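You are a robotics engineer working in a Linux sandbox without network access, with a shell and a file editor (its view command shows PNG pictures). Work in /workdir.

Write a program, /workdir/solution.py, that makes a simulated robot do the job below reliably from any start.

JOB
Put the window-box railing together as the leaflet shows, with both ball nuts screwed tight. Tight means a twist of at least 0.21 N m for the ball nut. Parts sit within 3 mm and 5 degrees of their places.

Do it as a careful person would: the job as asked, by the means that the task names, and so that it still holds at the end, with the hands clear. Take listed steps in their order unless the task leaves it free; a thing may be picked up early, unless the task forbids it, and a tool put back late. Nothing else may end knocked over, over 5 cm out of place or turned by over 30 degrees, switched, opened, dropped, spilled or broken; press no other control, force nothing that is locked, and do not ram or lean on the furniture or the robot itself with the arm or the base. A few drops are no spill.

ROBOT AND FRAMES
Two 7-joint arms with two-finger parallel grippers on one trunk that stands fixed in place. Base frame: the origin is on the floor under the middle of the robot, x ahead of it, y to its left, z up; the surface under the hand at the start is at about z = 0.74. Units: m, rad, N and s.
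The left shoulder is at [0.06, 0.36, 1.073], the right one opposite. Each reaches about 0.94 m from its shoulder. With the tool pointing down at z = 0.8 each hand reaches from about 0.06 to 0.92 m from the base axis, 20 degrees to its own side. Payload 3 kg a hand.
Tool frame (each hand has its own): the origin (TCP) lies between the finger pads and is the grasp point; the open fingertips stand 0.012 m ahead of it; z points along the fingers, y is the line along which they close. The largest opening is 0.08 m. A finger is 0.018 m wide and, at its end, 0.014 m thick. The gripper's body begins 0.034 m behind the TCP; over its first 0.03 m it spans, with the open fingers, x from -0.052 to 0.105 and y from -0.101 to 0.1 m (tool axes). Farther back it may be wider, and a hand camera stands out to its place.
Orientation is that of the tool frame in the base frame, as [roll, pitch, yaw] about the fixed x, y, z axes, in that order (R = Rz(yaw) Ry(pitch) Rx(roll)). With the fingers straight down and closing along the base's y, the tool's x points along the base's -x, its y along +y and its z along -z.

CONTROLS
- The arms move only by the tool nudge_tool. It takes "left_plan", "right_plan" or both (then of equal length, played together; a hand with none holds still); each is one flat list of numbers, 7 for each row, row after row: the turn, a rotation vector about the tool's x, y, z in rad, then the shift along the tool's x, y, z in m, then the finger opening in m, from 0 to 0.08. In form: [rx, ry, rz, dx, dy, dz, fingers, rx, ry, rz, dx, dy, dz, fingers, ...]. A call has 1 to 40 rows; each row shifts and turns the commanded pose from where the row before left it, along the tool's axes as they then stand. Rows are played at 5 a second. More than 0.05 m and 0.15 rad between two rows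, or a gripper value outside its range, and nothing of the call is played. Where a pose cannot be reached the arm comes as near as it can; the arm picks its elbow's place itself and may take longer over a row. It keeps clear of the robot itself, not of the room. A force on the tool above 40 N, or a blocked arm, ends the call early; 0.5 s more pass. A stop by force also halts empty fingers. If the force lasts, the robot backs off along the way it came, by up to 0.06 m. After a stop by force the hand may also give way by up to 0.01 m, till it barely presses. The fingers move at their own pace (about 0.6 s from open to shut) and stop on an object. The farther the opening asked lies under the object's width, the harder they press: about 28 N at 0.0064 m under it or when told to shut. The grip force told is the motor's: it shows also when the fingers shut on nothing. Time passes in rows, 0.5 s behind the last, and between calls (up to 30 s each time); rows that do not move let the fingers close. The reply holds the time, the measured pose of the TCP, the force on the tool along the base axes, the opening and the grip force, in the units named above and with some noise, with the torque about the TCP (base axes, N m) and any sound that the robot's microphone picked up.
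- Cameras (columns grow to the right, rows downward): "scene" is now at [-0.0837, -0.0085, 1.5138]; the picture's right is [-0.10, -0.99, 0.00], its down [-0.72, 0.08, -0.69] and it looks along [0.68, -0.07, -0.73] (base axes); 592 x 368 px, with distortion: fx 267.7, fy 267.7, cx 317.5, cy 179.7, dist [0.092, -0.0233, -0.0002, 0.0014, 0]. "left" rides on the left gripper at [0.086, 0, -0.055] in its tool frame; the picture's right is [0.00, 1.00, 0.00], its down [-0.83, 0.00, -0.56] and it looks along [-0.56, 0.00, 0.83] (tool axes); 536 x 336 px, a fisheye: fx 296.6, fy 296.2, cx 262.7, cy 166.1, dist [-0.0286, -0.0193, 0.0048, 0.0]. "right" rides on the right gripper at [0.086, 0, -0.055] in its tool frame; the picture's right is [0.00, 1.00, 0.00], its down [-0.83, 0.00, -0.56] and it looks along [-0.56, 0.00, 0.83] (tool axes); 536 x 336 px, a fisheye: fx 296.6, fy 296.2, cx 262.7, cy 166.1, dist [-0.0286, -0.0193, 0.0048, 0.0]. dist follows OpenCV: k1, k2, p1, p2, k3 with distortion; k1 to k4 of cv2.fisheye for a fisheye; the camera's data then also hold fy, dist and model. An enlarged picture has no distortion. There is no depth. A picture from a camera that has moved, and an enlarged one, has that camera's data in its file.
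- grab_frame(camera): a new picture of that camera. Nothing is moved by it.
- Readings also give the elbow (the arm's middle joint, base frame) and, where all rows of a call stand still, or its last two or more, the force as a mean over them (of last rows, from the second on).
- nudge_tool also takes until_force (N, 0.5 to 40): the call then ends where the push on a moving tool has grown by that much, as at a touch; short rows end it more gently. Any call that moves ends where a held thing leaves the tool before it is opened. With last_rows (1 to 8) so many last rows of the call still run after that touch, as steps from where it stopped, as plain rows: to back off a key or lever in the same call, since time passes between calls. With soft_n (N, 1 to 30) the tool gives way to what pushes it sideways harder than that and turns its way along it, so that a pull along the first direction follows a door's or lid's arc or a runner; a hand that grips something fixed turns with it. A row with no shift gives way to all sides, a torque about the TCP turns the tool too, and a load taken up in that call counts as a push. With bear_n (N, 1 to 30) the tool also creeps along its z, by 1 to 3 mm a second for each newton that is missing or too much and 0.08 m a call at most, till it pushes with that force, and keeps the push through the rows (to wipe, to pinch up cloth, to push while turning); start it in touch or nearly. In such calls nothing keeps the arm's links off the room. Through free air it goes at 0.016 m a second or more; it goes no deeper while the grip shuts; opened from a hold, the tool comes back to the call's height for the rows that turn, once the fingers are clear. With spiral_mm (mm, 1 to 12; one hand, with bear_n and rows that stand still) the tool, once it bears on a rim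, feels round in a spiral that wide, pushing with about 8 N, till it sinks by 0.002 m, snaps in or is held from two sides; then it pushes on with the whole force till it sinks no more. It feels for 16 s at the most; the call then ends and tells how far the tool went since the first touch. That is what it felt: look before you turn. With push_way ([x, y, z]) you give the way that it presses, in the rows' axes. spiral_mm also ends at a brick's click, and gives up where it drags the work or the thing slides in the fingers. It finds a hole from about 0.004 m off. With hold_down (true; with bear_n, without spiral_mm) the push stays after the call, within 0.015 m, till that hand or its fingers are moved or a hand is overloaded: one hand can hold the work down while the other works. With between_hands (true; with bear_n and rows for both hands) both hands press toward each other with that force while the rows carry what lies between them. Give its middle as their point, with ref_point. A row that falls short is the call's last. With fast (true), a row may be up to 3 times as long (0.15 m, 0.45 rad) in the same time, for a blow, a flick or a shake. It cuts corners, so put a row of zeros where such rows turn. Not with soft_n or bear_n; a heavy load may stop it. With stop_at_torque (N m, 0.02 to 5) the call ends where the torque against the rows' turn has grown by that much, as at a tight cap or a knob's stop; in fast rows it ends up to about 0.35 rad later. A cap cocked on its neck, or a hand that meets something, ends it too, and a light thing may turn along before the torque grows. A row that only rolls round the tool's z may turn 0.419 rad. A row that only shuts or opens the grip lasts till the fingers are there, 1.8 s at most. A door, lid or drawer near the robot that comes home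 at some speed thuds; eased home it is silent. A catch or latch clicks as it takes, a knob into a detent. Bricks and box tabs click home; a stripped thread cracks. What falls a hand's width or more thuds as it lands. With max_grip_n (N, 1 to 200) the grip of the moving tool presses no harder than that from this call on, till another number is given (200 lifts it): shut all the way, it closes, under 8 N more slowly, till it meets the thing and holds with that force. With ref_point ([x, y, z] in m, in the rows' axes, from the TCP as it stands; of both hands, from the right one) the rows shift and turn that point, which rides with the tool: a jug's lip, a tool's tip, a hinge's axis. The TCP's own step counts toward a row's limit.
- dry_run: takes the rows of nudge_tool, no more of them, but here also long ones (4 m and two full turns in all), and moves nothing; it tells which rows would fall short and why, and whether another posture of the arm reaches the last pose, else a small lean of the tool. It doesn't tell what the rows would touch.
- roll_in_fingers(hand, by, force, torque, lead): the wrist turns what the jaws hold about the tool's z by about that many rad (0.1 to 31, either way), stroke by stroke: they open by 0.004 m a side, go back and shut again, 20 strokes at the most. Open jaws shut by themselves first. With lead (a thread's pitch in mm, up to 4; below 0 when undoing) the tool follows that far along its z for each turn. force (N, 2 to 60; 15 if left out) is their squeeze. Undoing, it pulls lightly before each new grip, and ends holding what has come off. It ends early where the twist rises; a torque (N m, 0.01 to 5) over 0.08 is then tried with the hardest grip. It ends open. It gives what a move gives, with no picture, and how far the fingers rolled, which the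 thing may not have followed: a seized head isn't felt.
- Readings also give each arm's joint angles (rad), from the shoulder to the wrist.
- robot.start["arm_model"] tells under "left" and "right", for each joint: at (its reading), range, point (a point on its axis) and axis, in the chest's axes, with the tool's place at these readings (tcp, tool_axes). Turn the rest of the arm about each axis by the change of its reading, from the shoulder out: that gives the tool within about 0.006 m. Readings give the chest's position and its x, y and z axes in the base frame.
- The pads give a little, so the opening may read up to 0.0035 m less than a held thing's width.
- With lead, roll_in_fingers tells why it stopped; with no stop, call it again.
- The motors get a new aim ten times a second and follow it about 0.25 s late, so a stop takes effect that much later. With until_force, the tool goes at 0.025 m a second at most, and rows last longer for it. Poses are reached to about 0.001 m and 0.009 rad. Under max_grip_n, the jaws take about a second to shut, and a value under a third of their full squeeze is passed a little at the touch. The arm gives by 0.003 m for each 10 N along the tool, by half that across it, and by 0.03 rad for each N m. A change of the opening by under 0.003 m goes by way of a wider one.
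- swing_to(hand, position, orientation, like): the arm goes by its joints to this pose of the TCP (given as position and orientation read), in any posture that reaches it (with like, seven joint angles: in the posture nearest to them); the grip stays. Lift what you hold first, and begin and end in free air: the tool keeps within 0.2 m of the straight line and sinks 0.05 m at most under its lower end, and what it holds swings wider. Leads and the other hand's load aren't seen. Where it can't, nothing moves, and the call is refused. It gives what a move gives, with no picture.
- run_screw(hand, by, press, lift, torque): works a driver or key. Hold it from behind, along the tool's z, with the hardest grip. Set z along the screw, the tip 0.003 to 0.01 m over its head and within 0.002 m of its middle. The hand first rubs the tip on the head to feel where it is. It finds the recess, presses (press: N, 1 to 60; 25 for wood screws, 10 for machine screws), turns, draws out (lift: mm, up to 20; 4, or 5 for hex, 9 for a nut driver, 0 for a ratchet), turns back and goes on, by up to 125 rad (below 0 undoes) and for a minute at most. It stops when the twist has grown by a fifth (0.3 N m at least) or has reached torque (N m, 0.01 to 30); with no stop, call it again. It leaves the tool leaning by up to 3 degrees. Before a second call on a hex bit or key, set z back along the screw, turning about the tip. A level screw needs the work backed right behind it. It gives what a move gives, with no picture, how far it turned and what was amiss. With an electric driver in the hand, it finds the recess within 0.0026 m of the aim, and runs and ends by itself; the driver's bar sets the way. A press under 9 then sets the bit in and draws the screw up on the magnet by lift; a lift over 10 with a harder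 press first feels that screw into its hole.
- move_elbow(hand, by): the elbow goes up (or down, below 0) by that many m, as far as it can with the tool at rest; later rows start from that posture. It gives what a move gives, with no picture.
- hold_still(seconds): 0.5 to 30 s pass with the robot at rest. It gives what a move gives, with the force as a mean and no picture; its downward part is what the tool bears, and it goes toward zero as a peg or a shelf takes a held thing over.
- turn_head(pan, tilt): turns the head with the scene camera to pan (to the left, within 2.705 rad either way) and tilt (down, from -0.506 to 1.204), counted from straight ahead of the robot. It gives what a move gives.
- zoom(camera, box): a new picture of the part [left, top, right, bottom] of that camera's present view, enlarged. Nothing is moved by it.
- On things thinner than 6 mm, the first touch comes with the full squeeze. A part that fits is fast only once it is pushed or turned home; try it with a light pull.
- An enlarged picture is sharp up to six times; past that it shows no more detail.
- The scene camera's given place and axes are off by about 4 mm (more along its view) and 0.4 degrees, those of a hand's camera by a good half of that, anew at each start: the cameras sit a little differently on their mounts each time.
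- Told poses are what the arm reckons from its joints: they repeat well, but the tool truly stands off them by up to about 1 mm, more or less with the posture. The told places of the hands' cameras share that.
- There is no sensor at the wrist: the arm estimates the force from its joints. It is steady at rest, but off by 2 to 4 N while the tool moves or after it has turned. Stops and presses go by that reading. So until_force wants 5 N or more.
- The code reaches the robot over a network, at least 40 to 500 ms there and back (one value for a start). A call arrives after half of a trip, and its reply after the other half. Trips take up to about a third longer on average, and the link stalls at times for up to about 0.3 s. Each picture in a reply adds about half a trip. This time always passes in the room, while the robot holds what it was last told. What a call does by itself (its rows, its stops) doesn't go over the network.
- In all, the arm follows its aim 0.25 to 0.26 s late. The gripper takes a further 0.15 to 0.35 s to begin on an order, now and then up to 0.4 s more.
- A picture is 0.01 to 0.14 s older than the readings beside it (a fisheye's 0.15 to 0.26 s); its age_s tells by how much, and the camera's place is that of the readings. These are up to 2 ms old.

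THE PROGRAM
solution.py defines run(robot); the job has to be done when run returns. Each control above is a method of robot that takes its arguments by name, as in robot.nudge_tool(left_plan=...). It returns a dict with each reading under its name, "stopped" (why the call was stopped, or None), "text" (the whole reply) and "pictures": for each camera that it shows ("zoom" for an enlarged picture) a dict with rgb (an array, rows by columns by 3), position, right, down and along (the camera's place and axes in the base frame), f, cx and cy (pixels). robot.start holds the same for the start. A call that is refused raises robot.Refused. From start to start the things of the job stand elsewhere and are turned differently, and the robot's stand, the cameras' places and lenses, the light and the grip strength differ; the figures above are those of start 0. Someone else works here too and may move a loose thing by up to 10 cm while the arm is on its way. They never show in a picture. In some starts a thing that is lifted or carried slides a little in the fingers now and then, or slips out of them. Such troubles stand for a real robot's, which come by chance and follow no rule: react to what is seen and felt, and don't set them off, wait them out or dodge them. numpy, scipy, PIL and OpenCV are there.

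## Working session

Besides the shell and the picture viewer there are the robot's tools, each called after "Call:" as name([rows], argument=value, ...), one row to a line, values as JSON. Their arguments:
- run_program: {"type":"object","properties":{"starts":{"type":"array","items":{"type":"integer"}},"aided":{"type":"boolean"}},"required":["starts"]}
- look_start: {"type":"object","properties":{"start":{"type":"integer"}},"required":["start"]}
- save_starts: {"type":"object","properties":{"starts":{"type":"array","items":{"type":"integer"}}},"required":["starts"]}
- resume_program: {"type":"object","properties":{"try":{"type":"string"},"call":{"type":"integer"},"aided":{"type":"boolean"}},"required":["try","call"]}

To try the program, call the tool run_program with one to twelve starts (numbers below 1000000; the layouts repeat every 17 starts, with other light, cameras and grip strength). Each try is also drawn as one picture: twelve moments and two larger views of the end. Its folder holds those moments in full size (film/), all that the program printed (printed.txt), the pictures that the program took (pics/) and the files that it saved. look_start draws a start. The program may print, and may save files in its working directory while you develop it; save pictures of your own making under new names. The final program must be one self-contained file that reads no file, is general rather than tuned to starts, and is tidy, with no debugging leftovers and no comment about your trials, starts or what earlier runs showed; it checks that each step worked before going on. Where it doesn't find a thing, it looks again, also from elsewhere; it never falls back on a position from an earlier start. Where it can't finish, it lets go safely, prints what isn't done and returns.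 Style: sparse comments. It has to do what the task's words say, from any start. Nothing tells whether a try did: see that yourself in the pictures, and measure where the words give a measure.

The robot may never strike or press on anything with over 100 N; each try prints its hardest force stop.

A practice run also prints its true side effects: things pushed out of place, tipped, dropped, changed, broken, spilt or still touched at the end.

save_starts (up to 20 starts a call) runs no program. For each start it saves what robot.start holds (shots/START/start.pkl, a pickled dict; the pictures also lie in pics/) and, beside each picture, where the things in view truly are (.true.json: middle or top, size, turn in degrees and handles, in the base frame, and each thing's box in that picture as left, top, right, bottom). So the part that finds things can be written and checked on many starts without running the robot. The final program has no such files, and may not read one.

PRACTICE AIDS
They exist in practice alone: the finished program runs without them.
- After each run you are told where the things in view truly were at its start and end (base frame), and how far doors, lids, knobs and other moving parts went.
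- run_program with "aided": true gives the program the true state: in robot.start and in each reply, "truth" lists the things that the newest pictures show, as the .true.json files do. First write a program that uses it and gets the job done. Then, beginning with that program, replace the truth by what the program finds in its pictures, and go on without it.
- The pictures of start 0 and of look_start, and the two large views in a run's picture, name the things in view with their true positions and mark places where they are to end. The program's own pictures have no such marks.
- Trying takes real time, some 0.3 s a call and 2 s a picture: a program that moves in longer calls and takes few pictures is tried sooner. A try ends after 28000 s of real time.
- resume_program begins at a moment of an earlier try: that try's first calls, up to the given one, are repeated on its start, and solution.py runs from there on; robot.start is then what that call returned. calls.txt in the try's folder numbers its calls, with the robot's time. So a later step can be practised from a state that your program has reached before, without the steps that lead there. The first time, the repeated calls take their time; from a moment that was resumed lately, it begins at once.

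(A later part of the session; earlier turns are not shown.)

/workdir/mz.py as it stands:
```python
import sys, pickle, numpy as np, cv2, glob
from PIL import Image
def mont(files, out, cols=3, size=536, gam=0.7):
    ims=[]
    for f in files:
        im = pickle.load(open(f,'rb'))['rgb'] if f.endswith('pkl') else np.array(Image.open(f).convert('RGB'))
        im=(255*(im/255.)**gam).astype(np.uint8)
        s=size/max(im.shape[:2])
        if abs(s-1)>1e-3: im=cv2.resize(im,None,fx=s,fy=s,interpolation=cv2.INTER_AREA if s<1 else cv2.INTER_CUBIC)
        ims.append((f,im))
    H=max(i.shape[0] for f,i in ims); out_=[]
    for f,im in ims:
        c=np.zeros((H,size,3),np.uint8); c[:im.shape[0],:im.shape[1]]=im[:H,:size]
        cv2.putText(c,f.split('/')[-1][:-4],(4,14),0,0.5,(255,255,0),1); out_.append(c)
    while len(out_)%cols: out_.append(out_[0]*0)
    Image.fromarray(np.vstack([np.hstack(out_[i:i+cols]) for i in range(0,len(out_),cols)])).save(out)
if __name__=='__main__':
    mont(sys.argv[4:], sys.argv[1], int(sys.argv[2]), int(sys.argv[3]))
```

```bash
cd /workdir && sed -n 381,722p src/f_job.py
```

```text
        arm.held, tight = None, False
        T = shifted(entry, -Z * KIT['ball nut'].depth) @ grasp_for('ball nut', 0)
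        if norm(rotvec(inv(arm.pose) @ T)) > 0.04:
            arm.set_fingers(0.04)
            arm.home_in(T)
        for i, by in enumerate((16, 16, 8, 5, 5, 5)):
            stopped = arm.call('roll_in_fingers', hand=arm.name, by=by, force=20, torque=TWIST, lead=1.25)['stopped']
            arm.opening = 0.046
            if stopped or i > 1:
                start = frame(T[:3, 3] - Z * 0.006, arm.pose[:3, :3]) @ frame(rot=-Z * 0.6)
                arm.home_in(start)
                arm.set_fingers(0, max_grip_n=200)
                stopped = arm.play([[0, 0, 0.05, 0, 0, 0, 0]] * 8, stop_at_torque=TWIST)['stopped']
                tight, gone = bool(stopped) and rotvec(inv(start) @ arm.pose)[2] < 0.3, arm.width < 0.02
                arm.set_fingers(0.046)
                if tight or gone:
                    break
        arm.move(arm.pose @ frame(-Z * 0.055))
        return tight

    def let_go(self, arm):
        """Opens the fingers a little and draws them back as far as there is room."""
        part = arm.held
        part.pose, arm.held = arm.pose @ arm.grip, None
        arm.set_fingers(arm.width + 0.011, max_grip_n=200)
        boxes, dots = hand_boxes(arm.opening), self.obstacles(part)
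        enough = min(0.004, gap(arm, arm.joints, boxes, dots) - 0.001)
        for back in (0.055, 0.04, 0.025):
            T = arm.pose @ frame(-Z * back)
            q = arm.solve(T, arm.joints)
            if q is None or path_gap(arm, [arm.joints, q], boxes, dots, enough) >= enough:
                arm.move(T)
                return

    def seated(self, arm, kind, y):
        """The part, if it shows at its place from where the hand is or from another side."""
        part = Thing(kind, self.place(kind, y))
        spread = (0.0005, 0.0005, 0.002, 0.01, 0.01, 0.02) if kind == 'picket' else (0.001, 0.001, 0.003, 0, 0, 0.05)
        for T in (arm.pose, *(arm.eye_pose(part.middle, 0.33, yaw, 0.1) for yaw in (0.25, -0.25))):
            if T is arm.pose or arm.solve(T) is not None:
                if T is not arm.pose:
                    self.travel(arm, T)
                view, = self.prepare([arm.look(part.corners, 0.01)])
                pose, support = refine([view], part.shape, part.pose, spread, 0.003)
                seen = Thing(kind, pose)
                if (support > 0.55 and clarity(view, seen) > 0.4 and abs(pose[2, 3] - part.pose[2, 3]) < 0.003
                        and (LOOKS[kind][0] != 'brass' or likeness([view], seen) > 0.3)):
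                    return seen
        return None

    def fit(self, move, y):
        arm, part = move.arm, move.part
        self.take(move)
        try:
            entry = self.insert(self.hang(move, y) if move.goal is None else move, y)
            if part.kind == 'ball nut':
                tight = self.screw(arm, entry)
            else:
                if 'collar' in part.kind:
                    self.lower(arm)
                self.let_go(arm)
        except Trouble as trouble:
            if arm.held or part.kind == 'ball nut' or norm((trouble.near - self.place(part.kind, y)[:3, 3])[:2]) > 0.04:
                raise
            self.free_hands()
        self.loose.remove(part)
        self.fitted[part.kind, y] = Thing(part.kind, self.place(part.kind, y))
        if part.kind == 'ball nut':
            self.find_base_again()
        self.confirm(arm, part.kind, y)
        if part.kind == 'ball nut' and not tight and (part.kind, y) in self.fitted:
            self.doubts.append('a ball nut may not be tight')

    def confirm(self, arm, kind, y):
        """Checks the part just fitted. One that shows neither there nor elsewhere is taken to be on, with a doubt."""
        part = self.fitted.pop((kind, y))
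        count = len(self.loose)
        seen = self.seated(arm, kind, y)
        if seen is None:
            self.look_round(part.middle)
            if any(other.kind == kind for other in self.loose[count:]):
                return
            self.doubts.append(f'a {kind} may not sit right')
        self.fitted[kind, y] = seen or part

    # ---- moving parts to where they can be taken

    def set_down(self, arm, goal):
        self.travel(arm, shifted(goal, Z * 0.05) @ inv(arm.grip))
        arm.home_in(shifted(goal, Z * 0.04) @ inv(arm.grip), arm.grip[:3, 3], 0.001)
        arm.move(shifted(goal, -Z * 0.003) @ inv(arm.grip), step=0.005, until_force=7)
        self.let_go(arm)

    def put_back(self, arm):
        """Sets what the hand holds down where it came from, a picket also in the rack, or else on what is below it."""
        part, dots, axis = arm.held, self.obstacles(arm.held), (arm.pose @ arm.grip)[:3, 2]
        slots = [Thing('picket', self.rack.pose @ frame((x, 0, SLOT_FLOOR)))
                 for x in SLOTS if self.rack and part.kind == 'picket']
        others = cloud([other for other in self.loose if other is not part])
        goals = [arm.origin] + [T for slot in slots if slot.distance(others) > 0.005
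                                for T in variants('picket', slot.pose)]
        move = Move(0, arm, inv(arm.grip), None, opening=arm.width + 0.019)
        moves = by_cost(move._replace(goal=T, cost=set_down_cost(move, T, dots) + norm((T - arm.origin)[:3, 3]))
                        for T in goals if T[:3, 2] @ axis > 0.4)
        try:
            if not moves:
                raise Trouble(f'there is no place for a {part.kind}')
            self.set_down(arm, moves[0].goal)
            part.pose = moves[0].goal
        except Trouble:
            if arm.held:
                arm.move(shifted(arm.pose, Z * (TABLE - arm.pose[2, 3])), step=0.005, until_force=7)
                self.let_go(arm)
            self.loose.remove(part)

    def free_spots(self, part, dots):
        """Poses on the bare table with room for the part and the fingers, the handiest first."""
        spots, long = [], part.shape.size > 0.1
        half = np.ptp(apply(resting(part.kind, KIT[part.kind].rests[0]), part.shape.corners), axis=0) / 2
        half = np.full(2, half.max() + 0.01) if part.fallen and not long else half[:2]
        a, b = half + 0.015
        floor = np.mgrid[-a:a:0.004, -b:b:0.004, 0:1].reshape(3, -1).T
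        box = np.array([[(*-half, 0), (*half, 0.05)]])
        yaws = (0, np.pi / 2, 0.8, -0.8) if long else (0,)
        for x, y, yaw in itertools.product(np.arange(-0.22, 0.2, 0.025), np.arange(-0.5, 0.7, 0.035), yaws):
            T = self.base.pose @ upright(x, y, yaw, 0)
            cells = ((apply(T, floor)[:, :2] - CORNER) / CELL).astype(int)
            if (cells >= 0).all() and (cells < CELLS).all() and self.bare[tuple(cells.T)].mean() > 0.9:
                room = box_gap(apply(inv(T), dots[::3]), box)
                crowd = sum(max(0, 0.12 - norm((other.middle - T[:3, 3])[:2]))
                            for other in self.loose if other is not part)
                if room > 0.025 and norm((T[:3, 3] - part.middle)[:2]) > 0.03:
                    way = 0.3 * norm((T[:3, 3] - part.middle)[:2]) + 3 * max(0, 0.085 - self.inland(T[:3, 3]))
                    spots.append((np.hypot(x + 0.15, 0.4 * y) + 3 * max(0, 0.05 - room) + 2 * crowd + way, T))
        return [T for _, T in sorted(spots, key=lambda spot: spot[0])]

    def easiest(self, moves, dots, *bounds):
        """As easiest, but a grasp that has been tried before counts as harder."""
        def tries(T):
            return sum(norm(T[:3, 3] - old[:3, 3]) < 0.006 and norm(T[:3, :3] - old[:3, :3]) < 0.15
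                       for old in self.grasps[-6:])

        moves = [move._replace(cost=move.cost + 0.3 * tries(move.source @ move.grasp)) for move in moves]
        return easiest(moves, dots, *bounds)

    def relay(self, moves, suits):
        """Makes one of the moves, ending on a free spot at a pose that suits; tells whether there was a way."""
        if not moves:
            return False
        part = moves[0].part
        dots = self.obstacles(part)
        moves = self.easiest(moves, dots, np.inf, 0.3)[:4]
        turns = 2 if part.shape.size > 0.1 else 8 if part.fallen else 4
        for spot in self.free_spots(part, dots)[:40] if moves else ():
            ends = [move._replace(goal=spot @ frame(rot=Z * 2 * np.pi * k / turns) @ move.goal)
                    for move in moves for k in range(turns)]
            for move in by_cost(end._replace(cost=end.cost + set_down_cost(end, end.goal, dots)) for end in ends)[:3]:
                skew = 0 if part.fallen else yaw_of(inv(move.source) @ part.pose)
                there = Thing(part.kind, move.goal @ frame(rot=Z * skew))
                if move.cost < moves[0].cost + 0.9 and suits(there):
                    self.carry(move, there)
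                    return True
        return False

    def carry(self, move, there):
        fallen = move.part.fallen
        self.take(move)
        self.set_down(move.arm, move.goal)
        move.part.pose = there.pose
        if fallen:
            self.loose.remove(move.part)
            self.look_round(there.middle)

    def railing_before(self, kind):
        """The things that stay put, with the railing as it will stand when the kind's turn comes."""
        kinds = list(KIT)[:list(KIT).index(kind)]
        return cloud([thing for thing in self.things() if thing.kind not in KIT]
                     + [Thing(other, self.place(other, y)) for other in kinds for y in KIT[other].places])

    def handy(self, part):
        """Whether the part can be taken easily when its turn comes."""
        limit = 0.15 if part.kind == 'ball nut' else 0.5
        moves = [move for move in shifting_moves(self.arms, part) if move.cost < limit]
        return bool(easiest(moves, self.railing_before(part.kind), 0.8))

    def bring_forward(self, part, suits):
        """Stands the part up or moves it to a better spot; tells whether there was a way."""
        if part.fallen == (part.kind == 'picket'):
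            return self.relay(shifting_moves(self.arms, part), suits)
        if part.kind == 'picket':
            return False
        dots = self.obstacles(part)
        return (self.relay(righting_moves(self.arms, part), lambda there: True)
                or self.relay(shifting_moves(self.arms, part),
                              lambda there: easiest(righting_moves(self.arms, there), dots, 1.5)))

    def make_reachable(self, parts, suits):
        """Moves one of the parts, or else a neighbour that may be in the hand's way."""
        if any(self.bring_forward(part, suits) for part in parts):
            return True
        pairs = [(other.distance(cloud([part])), other, part) for part in parts for other in self.loose
                 if other not in parts and other.kind != 'picket']
        return any(self.bring_forward(other, lambda there: there.distance(cloud([part])) > 0.11 and self.handy(there))
                   for distance, other, part in sorted(pairs, key=lambda pair: pair[0]) if distance < 0.1)

    def clear_the_way(self):
        """Moves forward one of the parts that the pickets would shut in; tells whether it did."""
        parts = [part for part in self.loose if part.kind != 'picket' and (part.fallen or not self.handy(part))]
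        return self.make_reachable(parts, self.handy)

    def slider(self, way):
        """The arm that can best slide the railing that way by its middle picket, if there is room."""
        if ('picket', 0.0) not in self.fitted:
            return None
        others, T = self.things(self.railing()), self.base.pose @ HANDLE
        for other in others:
            gaps = [box_gap(apply(inv(self.base.pose), cloud([other]) - t * way), self.base.shape.boxes)
                    for t in np.linspace(0, 1, 9)]
            if min(gaps) < min(0.012, gaps[0] - 0.001):
                return None
        if min(self.inland(corner + way) for corner in self.base.corners[::5]) < 0.04:
            return None
        poses = [T @ frame(-Z * 0.055), T, shifted(T, way), shifted(T, way) @ frame(-Z * 0.055)]
        boxes, dots = hand_boxes(HANDLE_OPENING), cloud(others)
        moves = by_cost(Move(path_cost(arm, poses, boxes, dots), arm, T, None) for arm in self.arms)
        return moves[0].arm if moves else None

    def slide(self, arm, way):
        T = self.base.pose @ HANDLE
        arm.opening = HANDLE_OPENING
        self.travel(arm, T @ frame(-Z * 0.055))
        arm.home_in(T @ frame(-Z * 0.03), within=0.001)
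        arm.move(T, step=0.01, until_force=8)
        arm.set_fingers(0, max_grip_n=200)
        start = arm.pose
        if abs(arm.width - KIT['picket'].width) < 0.004:
            arm.move(shifted(start, way), step=0.005, until_force=30)
        self.shift_railing(frame((arm.pose - start)[:3, 3] * (1, 1, 0)))
        arm.set_fingers(HANDLE_OPENING)
        arm.move(arm.pose @ frame(-Z * 0.055))
        self.find_base_again()

    def open_up(self, parts):
        """Slides the railing away from a part that it shuts in; tells whether there was a way."""
        best, limit = None, np.inf
        for way in np.array(SLIDES):
            arm = self.slider(way)
            self.shift_railing(frame(way))
            for part in parts if arm else ():
                for move in easiest(shifting_moves(self.arms, part), self.obstacles(part), limit - 0.1)[:1]:
                    best, limit = (arm, way), move.cost
            self.shift_railing(frame(-way))
        if best:
            self.home = self.base.middle if self.home is None else self.home
            self.slide(*best)
        return bool(best)

    def slide_home(self):
        if self.home is not None:
            way = (self.home - self.base.middle) * (1, 1, 0)
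            arm = self.slider(way)
            if arm:
                self.home = None
                self.slide(arm, way)

    # ---- the steps

    def advance(self, kind, y):
        """Makes one move towards having a part of the kind at the place y."""
        parts = [part for part in self.loose if part.kind == kind]
        if not parts:
            raise Trouble(f'a {kind} is not to be found', near=self.base.middle)
        if kind == 'picket' and y == HOLES[0] and self.clear_the_way():
            return
        puts = ways_to_fit(self.arms, kind, self.place(kind, y, 'entry'), cloud(self.things(parts)))
        best = []
        for part in parts:
            limit = best[0].cost if best else np.inf
            best = self.easiest(fitting_moves(puts, part), self.obstacles(part), limit) or best
        if best:
            self.fit(best[0], y)
        elif not (self.make_reachable(parts, lambda there: easiest(fitting_moves(puts, there), self.obstacles(), 1.5))
                  or self.open_up(parts)):
            raise Trouble(f'no {kind} can be reached', near=parts[0].middle)

    def free_hands(self):
        for arm in self.arms:
            if arm.held:
                self.put_back(arm)
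            if arm.opening < 0.005:
                arm.set_fingers(0.05, max_grip_n=200)

    def recover(self, trouble):
        """Forgets what may have been moved, and looks for it."""
        self.free_hands()
        near, kind = trouble.near, trouble.part and trouble.part.kind
        if near is None:
            self.find_base_again()
            near = self.base.middle
        self.loose = [part for part in self.loose if part is not trouble.part and not part.kind == kind == 'picket'
                      and (part.kind == 'rail' or part.distance((*near[:2], TABLE)) > 0.045)]
        self.look_round(near)

    def complete(self, kind, y):
        trouble, met = None, []
        for _ in range(PATIENCE):
            try:
                if trouble:
                    self.recover(trouble)
                trouble = None
                if (kind, y) in self.fitted:
                    return self.slide_home()
                self.advance(kind, y)
            except Trouble as latest:
                trouble = latest
                met.append(str(trouble))
                if met.count(met[-1]) > 5:
                    break
        raise trouble or Trouble(f'a {kind} does not get to its place')

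    def assemble(self):
        self.survey()
        for kind in KIT:
            for y in KIT[kind].places:
                self.complete(kind, y)

    def finish(self):
        self.free_hands()
        for arm in self.arms:
            self.park(arm)


def run(robot):
    job = Job(robot)
    for stage in (job.assemble, job.finish):
        try:
            stage()
        except (Trouble, robot.Refused) as trouble:
            print('Stopped:', trouble)
    undone = [kind for kind in KIT for y in KIT[kind].places if (kind, y) not in job.fitted]
    notes = [f'{undone.count(kind)} x {kind} not fitted' for kind in KIT if kind in undone] + job.doubts
    print('Not done: ' + '; '.join(notes) if notes else 'The railing is assembled.')
```

```bash
cd /workdir && cat src/c_view.py
```

```text
# ---------------------------------------------------------------- pictures

class View:
    """An undistorted picture. told is the camera's reported pose, mount the correction to it."""

    def __init__(self, pic, mount=None):
        axes = Rotation.from_matrix(np.array([pic['right'], pic['down'], pic['along']]).T).as_matrix()
        self.told = frame(pic['position'], axes)
        self.pose = self.told if mount is None else self.told @ mount
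        self.f, self.centre = pic['f'], np.array([pic['cx'], pic['cy']]) - 0.5
        self.rgb, self.hand, self.blockers, self.fields = pic['rgb'], [], [], {}
        r, g, b = np.log(cv2.GaussianBlur(self.rgb.astype(np.float32), (0, 0), 0.7) + 12).transpose(2, 0, 1)
        self.features = np.dstack([(r + g + b) / 3, 1.5 * (r - b), 1.5 * (g - (r + b) / 2)])

    def project(self, P, pose=None):
        q = apply(inv(self.pose if pose is None else pose), P)
        return self.centre + self.f * q[..., :2] / np.maximum(q[..., 2:], 1e-3)

    def inside(self, uv, margin=3):
        return ((uv > margin) & (uv < np.array(self.rgb.shape[1::-1]) - 1 - margin)).all(-1)

    def shows(self, thing):
        """The share of the thing that lies in the picture and behind nothing known."""
        P = apply(thing.pose, thing.shape.dots[::len(thing.shape.dots) // 60])
        seen = self.inside(self.project(P))
        for other, pose in self.blockers:
            seen &= ~other.hides(apply(inv(pose), self.pose[:3, 3]), apply(inv(pose), P))
        return seen.mean()

    def on_plane(self, uv, z):
        d = np.c_[(np.atleast_2d(uv) - self.centre) / self.f, np.ones(len(np.atleast_2d(uv)))] @ self.pose[:3, :3].T
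        return self.pose[:3, 3] + d * (z - self.pose[2, 3]) / d[:, 2:]

    def lines(self, shape, T, step):
        """Points on the shape's visible lines, with their pixels and the lines' normals there."""
        eye = self.pose[:3, 3]
        edge, t, P = shape.outline(apply(inv(T), eye), step)
        uv = self.project(apply(T, P))
        keep = self.inside(uv)
        for other, pose in self.blockers:
            keep &= ~other.hides(apply(inv(pose), eye), apply(inv(pose) @ T, P))
        a, b = shape.corners[shape.ends[edge].T]
        way = (b - a) / norm(b - a, axis=1, keepdims=True)
        d = self.project(apply(T, P + 1e-4 * way)) - uv
        length = norm(d, axis=1)
        keep &= length > 0.3 * np.median(length) if len(P) else keep
        self.picked = edge[keep], t[keep]
        return P[keep], uv[keep], (d[:, ::-1] * (1, -1) / (length[:, None] + 1e-9))[keep]

    def scale(self, P):
        """Pixels per metre at the points."""
        return self.f / max(np.mean(apply(inv(self.pose), P)[..., 2]), 0.02)

    def edges_near(self, uv, normal, reach):
        """Offset and strength of the best edge across each line point."""
        reach = int(np.ceil(reach)) + 2
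        s = np.arange(-reach, reach + 1)
        profile = 0
        for t in (-3, -1.5, 0, 1.5, 3):
            at = (uv[:, None] + s[None, :, None] * normal[:, None] + t * (normal[:, ::-1] * (1, -1))[:, None])
            profile = profile + cv2.remap(self.features, at.astype(np.float32), None, cv2.INTER_LINEAR,
                                          borderMode=cv2.BORDER_REPLICATE) / 5
        slope = norm(profile[:, 2:] - profile[:, :-2], axis=2) / 2
        left, mid, right = slope[:, :-2], slope[:, 1:-1], slope[:, 2:]
        peak = (mid >= left) & (mid > right)
        k = np.argmax(peak * np.sqrt(mid) * np.exp(-0.5 * (s[2:-2] / reach) ** 2), axis=1)
        rows = np.arange(len(k))
        left, mid, right, peak = left[rows, k], mid[rows, k], right[rows, k], peak[rows, k]
        return s[2:-2][k] + peak * (right - left) / (2 * np.maximum(2 * mid - left - right, 1e-6)), mid * peak

    def match(self, shape, T, offsets, grain):
        """How well the shape's lines lie on edges with its pose T moved by each offset; grain is their spacing."""
        P, _, normal = self.lines(shape, T, max(1.5 * grain, shape.size / 40))
        if len(P) < 8:
            return np.zeros(len(offsets))
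        k = min(1.0, 0.8 ** round(np.log(1.3 / (grain * self.scale(apply(T, P)))) / np.log(0.8)))
        if k not in self.fields:
            small = cv2.resize(self.features, None, fx=k, fy=k, interpolation=cv2.INTER_AREA)
            gx, gy = (cv2.Sobel(cv2.GaussianBlur(small, (0, 0), 0.6), -1, i, 1 - i, scale=1 / 8) for i in (1, 0))
            xx, yy, xy = (gx * gx).sum(2), (gy * gy).sum(2), (gx * gy).sum(2)
            energy = np.sqrt((xx + yy) * (xx + yy + 0.08 ** 2) + 1e-12)
            self.fields[k] = np.dstack([xx - yy, 2 * xy]) / energy[..., None]
        uv = self.project(apply(T, P) + offsets[:, None])
        seen = cv2.remap(self.fields[k], ((uv + 0.5) * k - 0.5).astype(np.float32), None, cv2.INTER_LINEAR)
        twice = np.c_[normal[:, 0] ** 2 - normal[:, 1] ** 2, 2 * normal[:, 0] * normal[:, 1]]
        return (seen * twice).sum(2).mean(1)

    def silhouette(self, things, grow=0):
        mask = np.zeros(self.rgb.shape[:2], np.uint8)
        for shape, T in things:
            for solid in shape.solids:
                if apply(inv(self.pose) @ T, solid)[:, 2].min() > 0.02:
                    cv2.fillConvexPoly(mask, cv2.convexHull(self.project(apply(T, solid)).round().astype(np.int32)), 1)
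        return cv2.dilate(mask, np.ones((2 * grow + 1,) * 2, np.uint8)) > 0

    def colours(self, table_points):
        """How much each pixel looks like each material, judged against the table's colour."""
        uv = self.project(table_points)
        u, v = uv[self.inside(uv)].astype(int).T
        free = ~self.silhouette(self.hand)[v, u]
        table = np.median(self.features[v[free], u[free]] if free.sum() > 20 else self.features.reshape(-1, 3), axis=0)
        light, red, green = (self.features - table).transpose(2, 0, 1)

        def over(value, soft):
            return np.clip(0.5 + value / soft, 0, 1).astype(np.float16)

        return {'iron': over(-red - 0.22, 0.15) * over(-light - 0.3, 0.25),
                'shiny iron': over(-red - 0.3, 0.15) * over(-light - 0.05, 0.15),
                'brass': over(red - 0.4, 0.3) * over(green - 0.13, 0.1),
                'wood': over(red - 0.22, 0.2) * over(0.13 - green, 0.1),
                'zinc': over(-red - 0.25, 0.15) * over(light + 0.7, 0.25),
                'table': over(0.3 - abs(light), 0.1) * over(0.2 - np.hypot(red, green), 0.08),
                'paper': over(light - 0.12, 0.15) * over(-red - 0.08, 0.1) * over(red + 0.42, 0.1)}


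def search(views, shape, starts, span, grain, axes=(X, Y)):
    """The best match among the start poses, each moved over a grid."""
    steps = np.arange(-round(span / grain), round(span / grain) + 1) * grain
    offsets = np.array(list(itertools.product(steps, repeat=len(axes)))) @ np.array(axes)
    scores = np.array([np.mean([v.match(shape, T, offsets, grain) for v in views], axis=0) for T in starts])
    i, j = np.unravel_index(np.argmax(scores), scores.shape)
    return shifted(starts[i], offsets[j])


def fit(views, shape, pose_of, spread, reach=0.002):
    """Adjusts x, from zero, till the lines of the shape at pose_of(x, view) lie on the pictures' edges.

    Gives x and the share of the lines that the pictures bear out."""
    spread = np.array(spread, float)
    x, support = np.zeros(len(spread)), 0.0
    for reach in np.geomspace(reach, 0.0005, 4):
        found = []
        for view in views:
            T = pose_of(x, view)
            P, uv, normal = view.lines(shape, T, min(shape.size / 50, 0.002))
            if len(P) >= 8:
                pixels = max(reach * view.scale(apply(T, P)), 2)
                offset, strength = view.edges_near(uv, normal, pixels)
                found.append((view, P, uv + offset[:, None] * normal, normal, pixels / 3, strength))
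        if not found:
            return x, 0.0
        strength = np.concatenate([f[5] for f in found])

        def misses(x):
            return np.concatenate([((v.project(apply(pose_of(x, v), P)) - uv) * n).sum(1) / s
                                   for v, P, uv, n, s, _ in found])

        J = np.array([misses(x + d) - misses(x) for d in np.diag(spread * 1e-2)]).T / 1e-2
        for _ in range(5):
            r = misses(x)
            w = 0.5 * strength ** 2 / (strength ** 2 + 0.02 ** 2) / (1 + r ** 2) ** 2
            x -= spread * np.linalg.solve(J.T @ (w[:, None] * J) + np.eye(len(x)), J.T @ (w * r) + x / spread)
        support = np.mean((np.abs(misses(x)) < 1.5) & (strength > 0.012))
    return x, support


def refine(views, shape, T, spread, reach=0.002, axes=np.eye(4)):
    """Fits the pose T; spread is how far it may be off along and round the axes, which are given in its frame."""
    def pose_of(x, _=None):
        return T @ axes @ frame(x[:3], x[3:]) @ inv(axes)

    x, support = fit(views, shape, pose_of, np.maximum(spread, 1e-7), reach)
    return pose_of(x), support


def calibrate(views, base):
    """The camera's place on its mount and the base's pose, from pictures of the base taken from many sides."""
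    def pose_of(x, view):
        return view.pose @ inv(view.pose @ frame(x[:3], x[3:6])) @ base @ frame((*x[6:8], 0), Z * x[8])

    mount = np.eye(4)
    for reach in (0.008, 0.004, 0.002, 0.001):
        x, support = fit(views, SHAPES['base'], pose_of, [0.002] * 3 + [0.004] * 3 + [0.005, 0.005, 0.02], reach)
        mount, base = mount @ frame(x[:3], x[3:6]), base @ frame((*x[6:8], 0), Z * x[8])
        for view in views:
            view.pose = view.told @ mount
    return mount, base, support


# ---------------------------------------------------------------- finding things on the table

CELL, CORNER, CELLS = 0.002, np.array([0.2, -0.85]), (450, 850)
LOOKS = {'base': ('iron', (0.04, 0.1, 0.16)), 'rack': ('wood', (0.01, 0.035)), 'rail': ('shiny iron', (0.012,)),
         'post collar': ('iron', (0.005, 0.012)), 'picket collar': ('iron', (0.005, 0.012)), 'picket': ('zinc', ()),
         'finial': ('brass', (0.005, 0.02, 0.04)), 'ball nut': ('brass', (0.02,))}


def table_grid(centre, half):
    return np.array([(centre[0] + x, centre[1] + y, TABLE) for x in np.arange(-half[0], half[0], 0.02)
                     for y in np.arange(-half[1], half[1], 0.02)])


def layer(views, material, z):
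    """The material's share in all pictures of each cell of the level plane at height z."""
    total, count = np.zeros(CELLS, np.float32), np.zeros(CELLS, np.float32)
    cells = np.array([[0, CELL, CORNER[0]], [CELL, 0, CORNER[1]], [0, 0, TABLE + z], [0, 0, 1]])
    for view in views:
        lens = np.array([[view.f, 0, view.centre[0]], [0, view.f, view.centre[1]], [0, 0, 1]])
        seen = np.dstack([view.materials[material].astype(np.float32) * view.free, view.free])
        flat = cv2.warpPerspective(seen, lens @ inv(view.pose)[:3] @ cells, CELLS[::-1],
                                   flags=cv2.INTER_LINEAR | cv2.WARP_INVERSE_MAP)
        total, count = total + flat[..., 0], count + flat[..., 1]
    return total / np.maximum(count, 0.5)


def candidates(views, kind, rest, yaws, number, area):
    """Poses where the kind's cross sections are filled with its material and their surroundings are not."""
    shape, (material, heights) = SHAPES[kind], LOOKS[kind]
    if rest[2, 2] < 0.9:
        heights = [Thing(kind, rest).middle[2]]
    layers = [layer(views, material, z) * area for z in heights]
    half = int(np.abs(apply(rest, shape.corners)[:, :2]).max() * 1.3 / CELL) + 8
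    grid = np.mgrid[-half:half + 1, -half:half + 1].transpose(1, 2, 0) * CELL
    kernels = []
    for z in heights:
        inner = shape.holds(apply(inv(rest), np.dstack([grid, np.full(grid.shape[:2], z)])))
        far = cv2.distanceTransform((~inner).astype(np.uint8), cv2.DIST_L2, 3)
        ring = (far > 2) & (far < 7)
        kernels.append((inner / inner.sum() - 0.8 * ring / ring.sum()).astype(np.float32) / len(heights))
    turns = [cv2.getRotationMatrix2D((half, half), np.degrees(yaw), 1) for yaw in yaws]
    scores = [sum(cv2.filter2D(filled, -1, cv2.warpAffine(k, turn, k.shape)) for filled, k in zip(layers, kernels))
              for turn in turns]
    best, which, poses = np.max(scores, axis=0), np.argmax(scores, axis=0), []
    while len(poses) < number and best.max() > 0.2:
        i, j = np.unravel_index(np.argmax(best), CELLS)
        poses.append(upright(*(CORNER + CELL * np.array([i, j])), yaws[which[i, j]]) @ rest)
        cv2.circle(best, (int(j), int(i)), 12, 0, -1)
    return poses


def prepare(views, table_points, known):
    for view in views:
        view.materials = view.colours(table_points)
        view.blockers = view.hand + [(thing.shape, thing.pose) for thing in known]
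        view.free = ~(view.silhouette(view.hand, 8) | view.silhouette(view.blockers, 3))


def table_cells(bare, centre):
    """The cells within the table's edges: the stretch, ahead and across, that is mostly bare wood."""
    i, j = ((centre - CORNER) / CELL).astype(int)
    inside = np.zeros(CELLS, bool)
    rows = np.flatnonzero(bare[:i - 50, j - 250:j + 250].mean(1) < 0.25)
    front = rows[-1] + 1 if len(rows) else 0
    edges = np.flatnonzero(np.r_[True, bare[front + 5:front + 200, 1:-1].max(0) < 0.5, True]
                           | (bare[front + 5:front + 200].mean(0) < 0.6) & (abs(np.arange(CELLS[1]) - j) > 265))
    inside[front:, edges[edges < j].max():edges[edges > j].min()] = True
    return inside


def settle(views, thing, span, grain, turns):
    """The pose of a thing on the table, looked for within the span and among the turns, and its support."""
    found = Thing(thing.kind, search(views, thing.shape, [thing.spun(a) for a in turns], span, grain))
    level = inv(found.pose) @ frame(found.middle)
    return refine(views, thing.shape, found.pose, (0.005, 0.005, 0, 0, 0, 0.1), 1.5 * grain, level)


def settle_picket(views, picket):
    """The same for a fallen picket, which may rest on something with either end."""
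    level = upright(*picket.middle[:2], yaw_of(picket.pose))
    starts = [level @ frame(rot=Z * turn) @ resting('picket', np.pi / 2 + slope)
              for turn in np.arange(-0.06, 0.061, 0.02)
              for slope in (-0.5, -0.35, -0.22, -0.1, 0, 0.1, 0.22, 0.35, 0.5)]
    T = search(views, picket.shape, starts, 0.036, 0.003)
    T = search(views, picket.shape, [T], 0.04, 0.0015, [T[:3, 2]])
    return refine(views, picket.shape, T, (0.004, 0.004, 0.004, 0.04, 0.04, 0), 0.004, frame(Z * PICKET_LENGTH / 2))


def likeness(views, thing):
    """How much of the thing's outline is filled with its material, and how little of the margin round it."""
    inner, outer = [], []
    for view in views:
        body = view.silhouette([(thing.shape, thing.pose)])
        gap = int(0.002 * view.scale(thing.middle)) + 2
        near, far = (view.silhouette([(thing.shape, thing.pose)], n * gap) for n in (1, 2))
        material = view.materials[LOOKS[thing.kind][0]]
        inner.append(material[body & view.free if (body & view.free).sum() > 0.2 * body.sum() else body])
        outer.append(material[far & ~near & view.free])
    inner, outer = np.concatenate(inner, dtype=float), np.concatenate(outer, dtype=float)
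    return inner.sum() / max(len(inner), 1) - outer.sum() / max(len(outer), 1)


def clarity(view, thing):
    """How well the picture's edges run along the thing's lines: about 0 by chance, 0.6 or more where it is there."""
    return view.match(thing.shape, thing.pose, np.zeros((1, 3)), 0.0005)[0]


def identify(views, thing):
    """Tries each way that a small part may lie; gives the best score and the part lying so."""
    found = []
    for tilt in KIT[thing.kind].rests:
        other = Thing(thing.kind, upright(*thing.middle[:2]) @ resting(thing.kind, tilt))
        turns = np.arange(0, 6.28 if 0 < tilt < np.pi else 1.57, 0.13)
        other.pose, support = settle(views, other, 0.012, 0.0015, turns)
        found.append((support * min(1, likeness(views, other) / 0.4), other))
    return max(found, key=lambda f: f[0])


def turns_to_try(thing):
    if thing.shape.size > 0.1:
        return np.arange(-0.06, 0.061, 0.02)
    return [0] if thing.kind == 'ball nut' and not thing.fallen else np.arange(-0.8, 0.79, 0.16)


def find(views, kind, number, area=True, tilt=0.0):
    """Things of the kind that the pictures may show at this tilt, each with a score up to 1."""
    large = SHAPES[kind].size > 0.1
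    yaws = np.arange(-1.57, 1.57, 0.06) if large else np.arange(0, 6.28 if 0 < tilt < np.pi else 1.57, 0.2)
    found = []
    for T in candidates(views, kind, resting(kind, tilt), yaws, number, area):
        thing = Thing(kind, T)
        showing = [v for v in views if v.shows(thing) > (0.25 if large else 0.6)]
        if showing:
            if kind == 'picket':
                thing.pose, support = settle_picket(showing, thing)
            else:
                span, grain = (0.021, 0.003) if large else (0.005, 0.001)
                thing.pose, support = settle(showing, thing, span, grain, turns_to_try(thing))
            found.append((support * min(1, likeness(showing, thing) / 0.55), thing))
    return sorted(found, key=lambda f: -f[0])


def find_leaflet(view):
    paper = cv2.morphologyEx((view.materials['paper'] > 0.5).astype(np.uint8), cv2.MORPH_CLOSE, np.ones((7, 7)))
    best = None, 0
    for contour in cv2.findContours(cv2.morphologyEx(paper, cv2.MORPH_OPEN, np.ones((9, 9))), 0, 2)[0]:
        ends = view.on_plane(cv2.approxPolyDP(cv2.convexHull(contour), 4, True)[:, 0], TABLE)
        for a, b in zip(ends, np.roll(ends, 1, axis=0)):
            if 0.2 < norm(a - b) < 0.5 and abs(a[0] - b[0]) < abs(a[1] - b[1]) and 0.4 < a[0] < 1.2:
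                T = upright(*((a + b) / 2)[:2], wrap(np.arctan2(a[0] - b[0], b[1] - a[1]), np.pi))
                T = search([view], SHAPES['leaflet'], [T], 0.1, 0.008)
                found = settle([view], Thing('leaflet', T), 0.016, 0.004, (-0.06, -0.03, 0, 0.03, 0.06))
                best = max(best, found, key=lambda f: f[1])
    return best
```

```bash
cd /workdir && nproc && cat pk.py && cat cl.py && grep -A3 start54 /tmp/cl.txt | cut -c1-3000 | head -20
```

```text
2
import glob, sys
from mz import mont
def pics(r):
    calls = [int(l.split()[0]) for l in open(f'runs/{r}/calls.txt') if 'zoom' in l]
    files = sorted(glob.glob(f'runs/{r}/pics/*_zoom.png'))
    assert len(calls) == len(files), (len(calls), len(files))
    return dict(zip(calls, files))
if __name__ == '__main__':
    P = pics(sys.argv[1]); mont([P[int(c)] for c in sys.argv[4:]], 'm.png', int(sys.argv[2]), int(sys.argv[3]))
    print({c: P[int(c)][-12:-9] for c in sys.argv[4:]})
import sys
for r in sys.argv[1:]:
    L = [l.split() for l in open(f'runs/{r}/calls.txt')]
    L = [l for l in L if l and l[0].isdigit()]
    out = ''; prev = 0
    for l in L:
        n, t, c = int(l[0]), float(l[1]), l[3]
        s = {'nudge_tool': 'n', 'zoom': 'Z', 'hold_still': '.', 'swing_to': 'S', 'roll_in_fingers': 'R', 'turn_head': 'H'}[c]
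        if s == 'Z': out += f'Z{n} '
        elif s == 'n': out += f'n{t - prev:.0f}'
        else: out += s
        prev = t
    print(r, out)
033_start54 SSH.Z5 Z6 SS.Z68 n2n3n2n1n8.Z75 n1n3n2n7n5n2n1.Z84 n4Sn1.Z89 n3n3n2n1n12n4.Z97 n1n1n1n3n1n6n5n2n1.Z108 n10S.Z112 n2n3n2n1n5n1n3n1n1n10Sn1.Z126 n2n3n2n1n6n1n1n2n2n1n11Sn1.Z141 n2n3n2n1n6n1n3n2n1n7SS.Z155 n2n3n2n2n6.Z162 n1n1n1n1n3n2n1.Z171 S.Z174 n1n3n1n2n10.Z181 n1n1n3n2n1.Z188 S.Z191 n1n3n2n1n5.Z198 n1n1n3n2n1.Z205 S.Z208 n2n3n2n2n4.Z215 n1n3n2n1.Z221 S.Z224 n2n3n1n2n2n5.Z232 n1n3n2n1.Z238 S.Z241 n2n3n2n1n8.Z248 n1n1n1n1n1n3n2n6n5n1n1.Z261 S.Z264 n2n3n1n2n1n7.Z272 n1n3n1n6n5n2n1.Z281 S.Z284 n2n3n1n2n1n9.Z292 n1n1n1n1n1n3n1n6n5n2n1.Z305 n3SS.Z310 n2n3n2n1n15n3.Z318 n1n1n1n1n3n1n6n5n2n1.Z330 n4Sn1.Z335 n2n3n2n1n7.Z342 n1n1n3n1n6n4n1n1.Z352 n8S.Z356 n2n3n1n2n1n9n1n1n3n2n1n2S.Z371 n2n3n2n1n4.Z378 n2n1n2n2n2n1.Z386 n2n2n2n2n1.Z393 n2n2n2n2n1.Z400 n2n1n1n2n2n2n4n1n3n2n1n2S.Z415 S.Z418 SS.Z422 n2n3n2n1n4.Z429 n2n1n1n1n2n4n2n1.Z439 SS.Z443 n3n3n2n1n7.Z450 n1n1RRRn2n1n2n1n1n1S.Z464 S.Z467 Z468 S.Z471 S.Z474 n2n3n2n1n14n7.Z482 n1n2RRRn2n2n1n1n1S.Z495 S.Z498 Z499 S.Z502 n2n3n1n1n1n9.Z510 n1n2n1n1.Z516 n2Sn1.Z521 n2n3n1n2n1n10n2.Z530 n1n1n1n1n1n2n2n1.Z540 n2Sn1.Z545 n2n3n2n1n10n1.Z553 n1n1n1n2n1n1.Z561 n2Sn1.Z566 n2n3n2n1n13n4.Z574 n1n1n2n2n1.Z581 n2Sn1.Z586 n2n3n1n2n1n7.Z594 n1n2n1n1.Z600 n1S
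033_start56 SSH.Z5 Z6 SS.Z68 n2n3n1n1n6n2n1S.Z78 Z79 S.Z82 n2n3n2n1n7.Z89 n1n3n1n6n4n1n1.Z98 n4Sn1.Z103 n2n2n2n1n11n6.Z111 n1n1n1n1n1n2n1n6n5n1n1.Z124 n18Sn1.Z129 n2n3n2n1n24n5n1n1n3n2n1n9Sn1.Z145 n2n3n1n2n1n4n1n3n2n1n14Sn2.Z160 n1n3n1n2n1n14n3n1n3n1n1n6SS.Z176 n2n3n2n1n6.Z183 n1n1n1n3n2n1.Z191 S.Z194 n1n3n1n1n5.Z201 n1n3n2n1.Z207 S.Z210 n2n2n1n1n1n5.Z218 n1n3n2n1.Z224 S.Z227 n2n2n1n1n5.Z234 n1n3n1n1.Z240 S.Z243 n1n3n1n1n5.Z250 n1n1n1n1n1n3n2n1.Z260 n3Sn1.Z265 n2n2n2n1n4.Z272 n1n1n3n1n6n5n1n1.Z282 n4SS.Z287 n2n3n2n1n1n10.Z295 n1n1n1n1n1n3n1n6n5n2n1.Z308 n4Sn1.Z313 n2n3n1n1n6n2n2S.Z323 Z324 S.Z327 n2n3n2n1n13n6.Z335 n1n1n2n2n6n4n1n1.Z345 n3Sn1.Z350 n2n3n1n1n7.Z357 n1n3n1n6n5n2n1.Z366 n3Sn1.Z371 n2n3n2n1n6.Z378 n1n3n1n6n4n1n1.Z387 n2S.Z391 n2n3n1n1n4.Z398 n2n2n4n2n1.Z405 n2S.Z409 n2n3n1n1n5n2n2S.Z419 Z420 S.Z423 n2n3n1n2n1n4n1n1S.Z434 Z435 S.Z438 Z439 S.Z442 Z443 S.Z446 n2n3n1n2n1n8.Z454 n1n2RRRn2n2n1n1n1S.Z467 S.Z470 Z471 S.Z474 n2n2n2n1n7n1n3n1n1S.Z486 Z487 S.Z490 n2n3n2n1n2n1n3n1n1SS.Z503 n2n3n2n1n11.Z510 n1n1n1n1RRRn2n1n2n1n1n1S.Z526 S.Z529 Z530 SS.Z534 n2n3n1n1n9.Z541 n1n1n1n1n1n2n2n1.Z551 n2Sn1.Z556 n2n3n1n1n10.Z563 n1n2n2n1.Z569 n2Sn1.Z574 n2n3n1n1n10n2.Z582 n1n1n2n2n1.Z589 n2Sn1.Z594 n2n3n1n2n1n10n1.Z603 n1n1n1n1n1n2n2n1.Z613 n2Sn1.Z618 n2n3n1n1n1n7.Z626 n1n2n2n1.Z632 n1S
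033_start57 SSH.Z5 Z6 SS.Z68 n3n3n2n1n9.Z75 n2n3n2n1n6n5n2n1.Z85 n3Sn1.Z90 n3n3n1n2n1n11n2.Z99 n2n1n3n2n6n5n2n1.Z109 n9S.Z113 n3n3n2n1n5n1n3n2n1n13S.Z126 n3n3n2n1n5n1n3n2n1n9SS.Z140 n2n3n2n2n6.Z147 n2n1n1n3n2n1.Z155 S.Z158 n3n3n2n2n5.Z165 n1n1n1n1n3n2n1.Z174 S.Z177 n3n3n2n2n6.Z184 n2n3n2n1.Z190 S.Z193 n2n3n2n2n4.Z200 n2n3n2n1.Z206 S.Z209 n3n3n2n2n4.Z216 n2n3n3n1.Z222 n3Sn1.Z227 n2n3n2n1n7.Z234 n1n3n1n7n3n2n1.Z243 n4n2n1SS.Z250 n2n3n2n1n16n3.Z258 n2n3n1n7n5n2n1.Z267 n4Sn1.Z272 n2n3n2n1n17n8.Z280 n2n1n1n1n3n1n7n5n2n1.Z292 n4Sn2.Z297 n2n3n2n1n16n5.Z305 n2n3n1n6n5n2n1.Z314 n3Sn1.Z319 n2n3n2n1n14n5.Z327 n2n3n1n6n5n2n1.Z336 S.Z339 n3n3n2n1n6.Z346 n2n2n2n2n1.Z353 n2n2n2n2n1.Z360 n2n1n1n2n2n2n1.Z369 n2n1n1n2n2n2n5n1n3n2n1n2S.Z384 S.Z387 SS.Z391 n2n3n2n1n6.Z398 n2n1n1n3n2n1.Z406 SS.Z410 n3n3n1n2n1n6.Z418 n2n2RRRn2n2n1n2n1S.Z431 S.Z434 Z435 SS.Z439 n3n3n2n1n6.Z446 n2n1n1n1n1n2RRRn2n2n1n2n1S.Z463 S.Z466 Z467 S.Z470 n3n3n2n1n7.Z477 n2n2n2n1.Z483 n4Sn2.Z488 n3n3n2n1n8.Z495 n2n2n2n1.Z501 n3Sn1.Z506 n3n3n2n1n10.Z513 n2n3n2n1.Z519 n2SS.Z524 n3n3n3n1n11n2.Z532 n2n1n1n1n2n2n1.Z541 n2Sn2.Z546 n3n3n3n1n14n5.Z554 n2n2n2n1.Z560 n1S
033_start58 SSH.Z5 Z6 SS.Z68 n2n3n2n1n8.Z75 n1n1n1n1n1n3n1n6n5n1n1.Z88 n3Sn1.Z93 n2n3n2n1n14n6.Z101 n1n1n1n3n2n6n5n1n1.Z112 n10S.Z116 n2n3n2n1n5n1n3n1n1n15Sn1.Z130 n2n3n1n2n1n12n1n3n1n1n8SS.Z145 n2n3n2n1n6.Z152 n1n3n2n1.Z158 S.Z161 n2n3n1n1n6.Z168 n1n1n3n2n1.Z175 S.Z178 n2n3n1n1n6.Z185 n1n1n1n1n1n3n2n1.Z195 S.Z198 n2n3n1n2n1n4.Z206 n1n3n2n1.Z212 S.Z215 n2n3n1n2n4.Z222 n1n1n3n2n1.Z229 SS.Z233 n2n3n1n1n12n1.Z241 n1n3n2n6n5n2n1.Z250 n3Sn1.Z255 n2n3n2n1n14n2.Z263 n1n1n1n1n3n2n6n4n1n1.Z275 n4n1Sn1.Z281 n2n3n2n1n10.Z288 n2n3n2n6n5n2n1.Z297 n7Sn1.Z302 n2n3n2n1n24n1n3n2n1S.Z314 n2n3n2n1n13n1.Z322 n1n3n1n6n5n2n1.Z331 n3Sn2.Z336 n2n3n1n1n1n16n2.Z345 n1n1n1n3n2n6n5n2n1.Z356 n2S.Z360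 n2n3n2n1n5.Z367 n2n3n1n1.Z373 S.Z376 n2n3n2n1n6.Z383 n1n1RRRn2n1n2n1n1n1S.Z397 S.Z400 Z401 S.Z404 n2n3n2n1n11n4.Z412 n1n1n2RRRn2n1n1n1n1n1n1n1S.Z429 S.Z432 Z433 S.Z436 n2n3n1n1n9.Z443 n1n2n2n1.Z449 n2Sn1.Z454 n3n3n1n2n1n12n2.Z463 n1n1n2n2n1.Z470 n2Sn1.Z475 n2n3n2n1n8.Z482 n1n1n1n2n2n1.Z490 n2Sn1.Z495 n2n3n1n1n14.Z502 n1n1n1n2n2n1.Z510 n2Sn1.Z515 n2n3n1n1n11n2.Z523 n1n1n2n2n1.Z530 n1S
```

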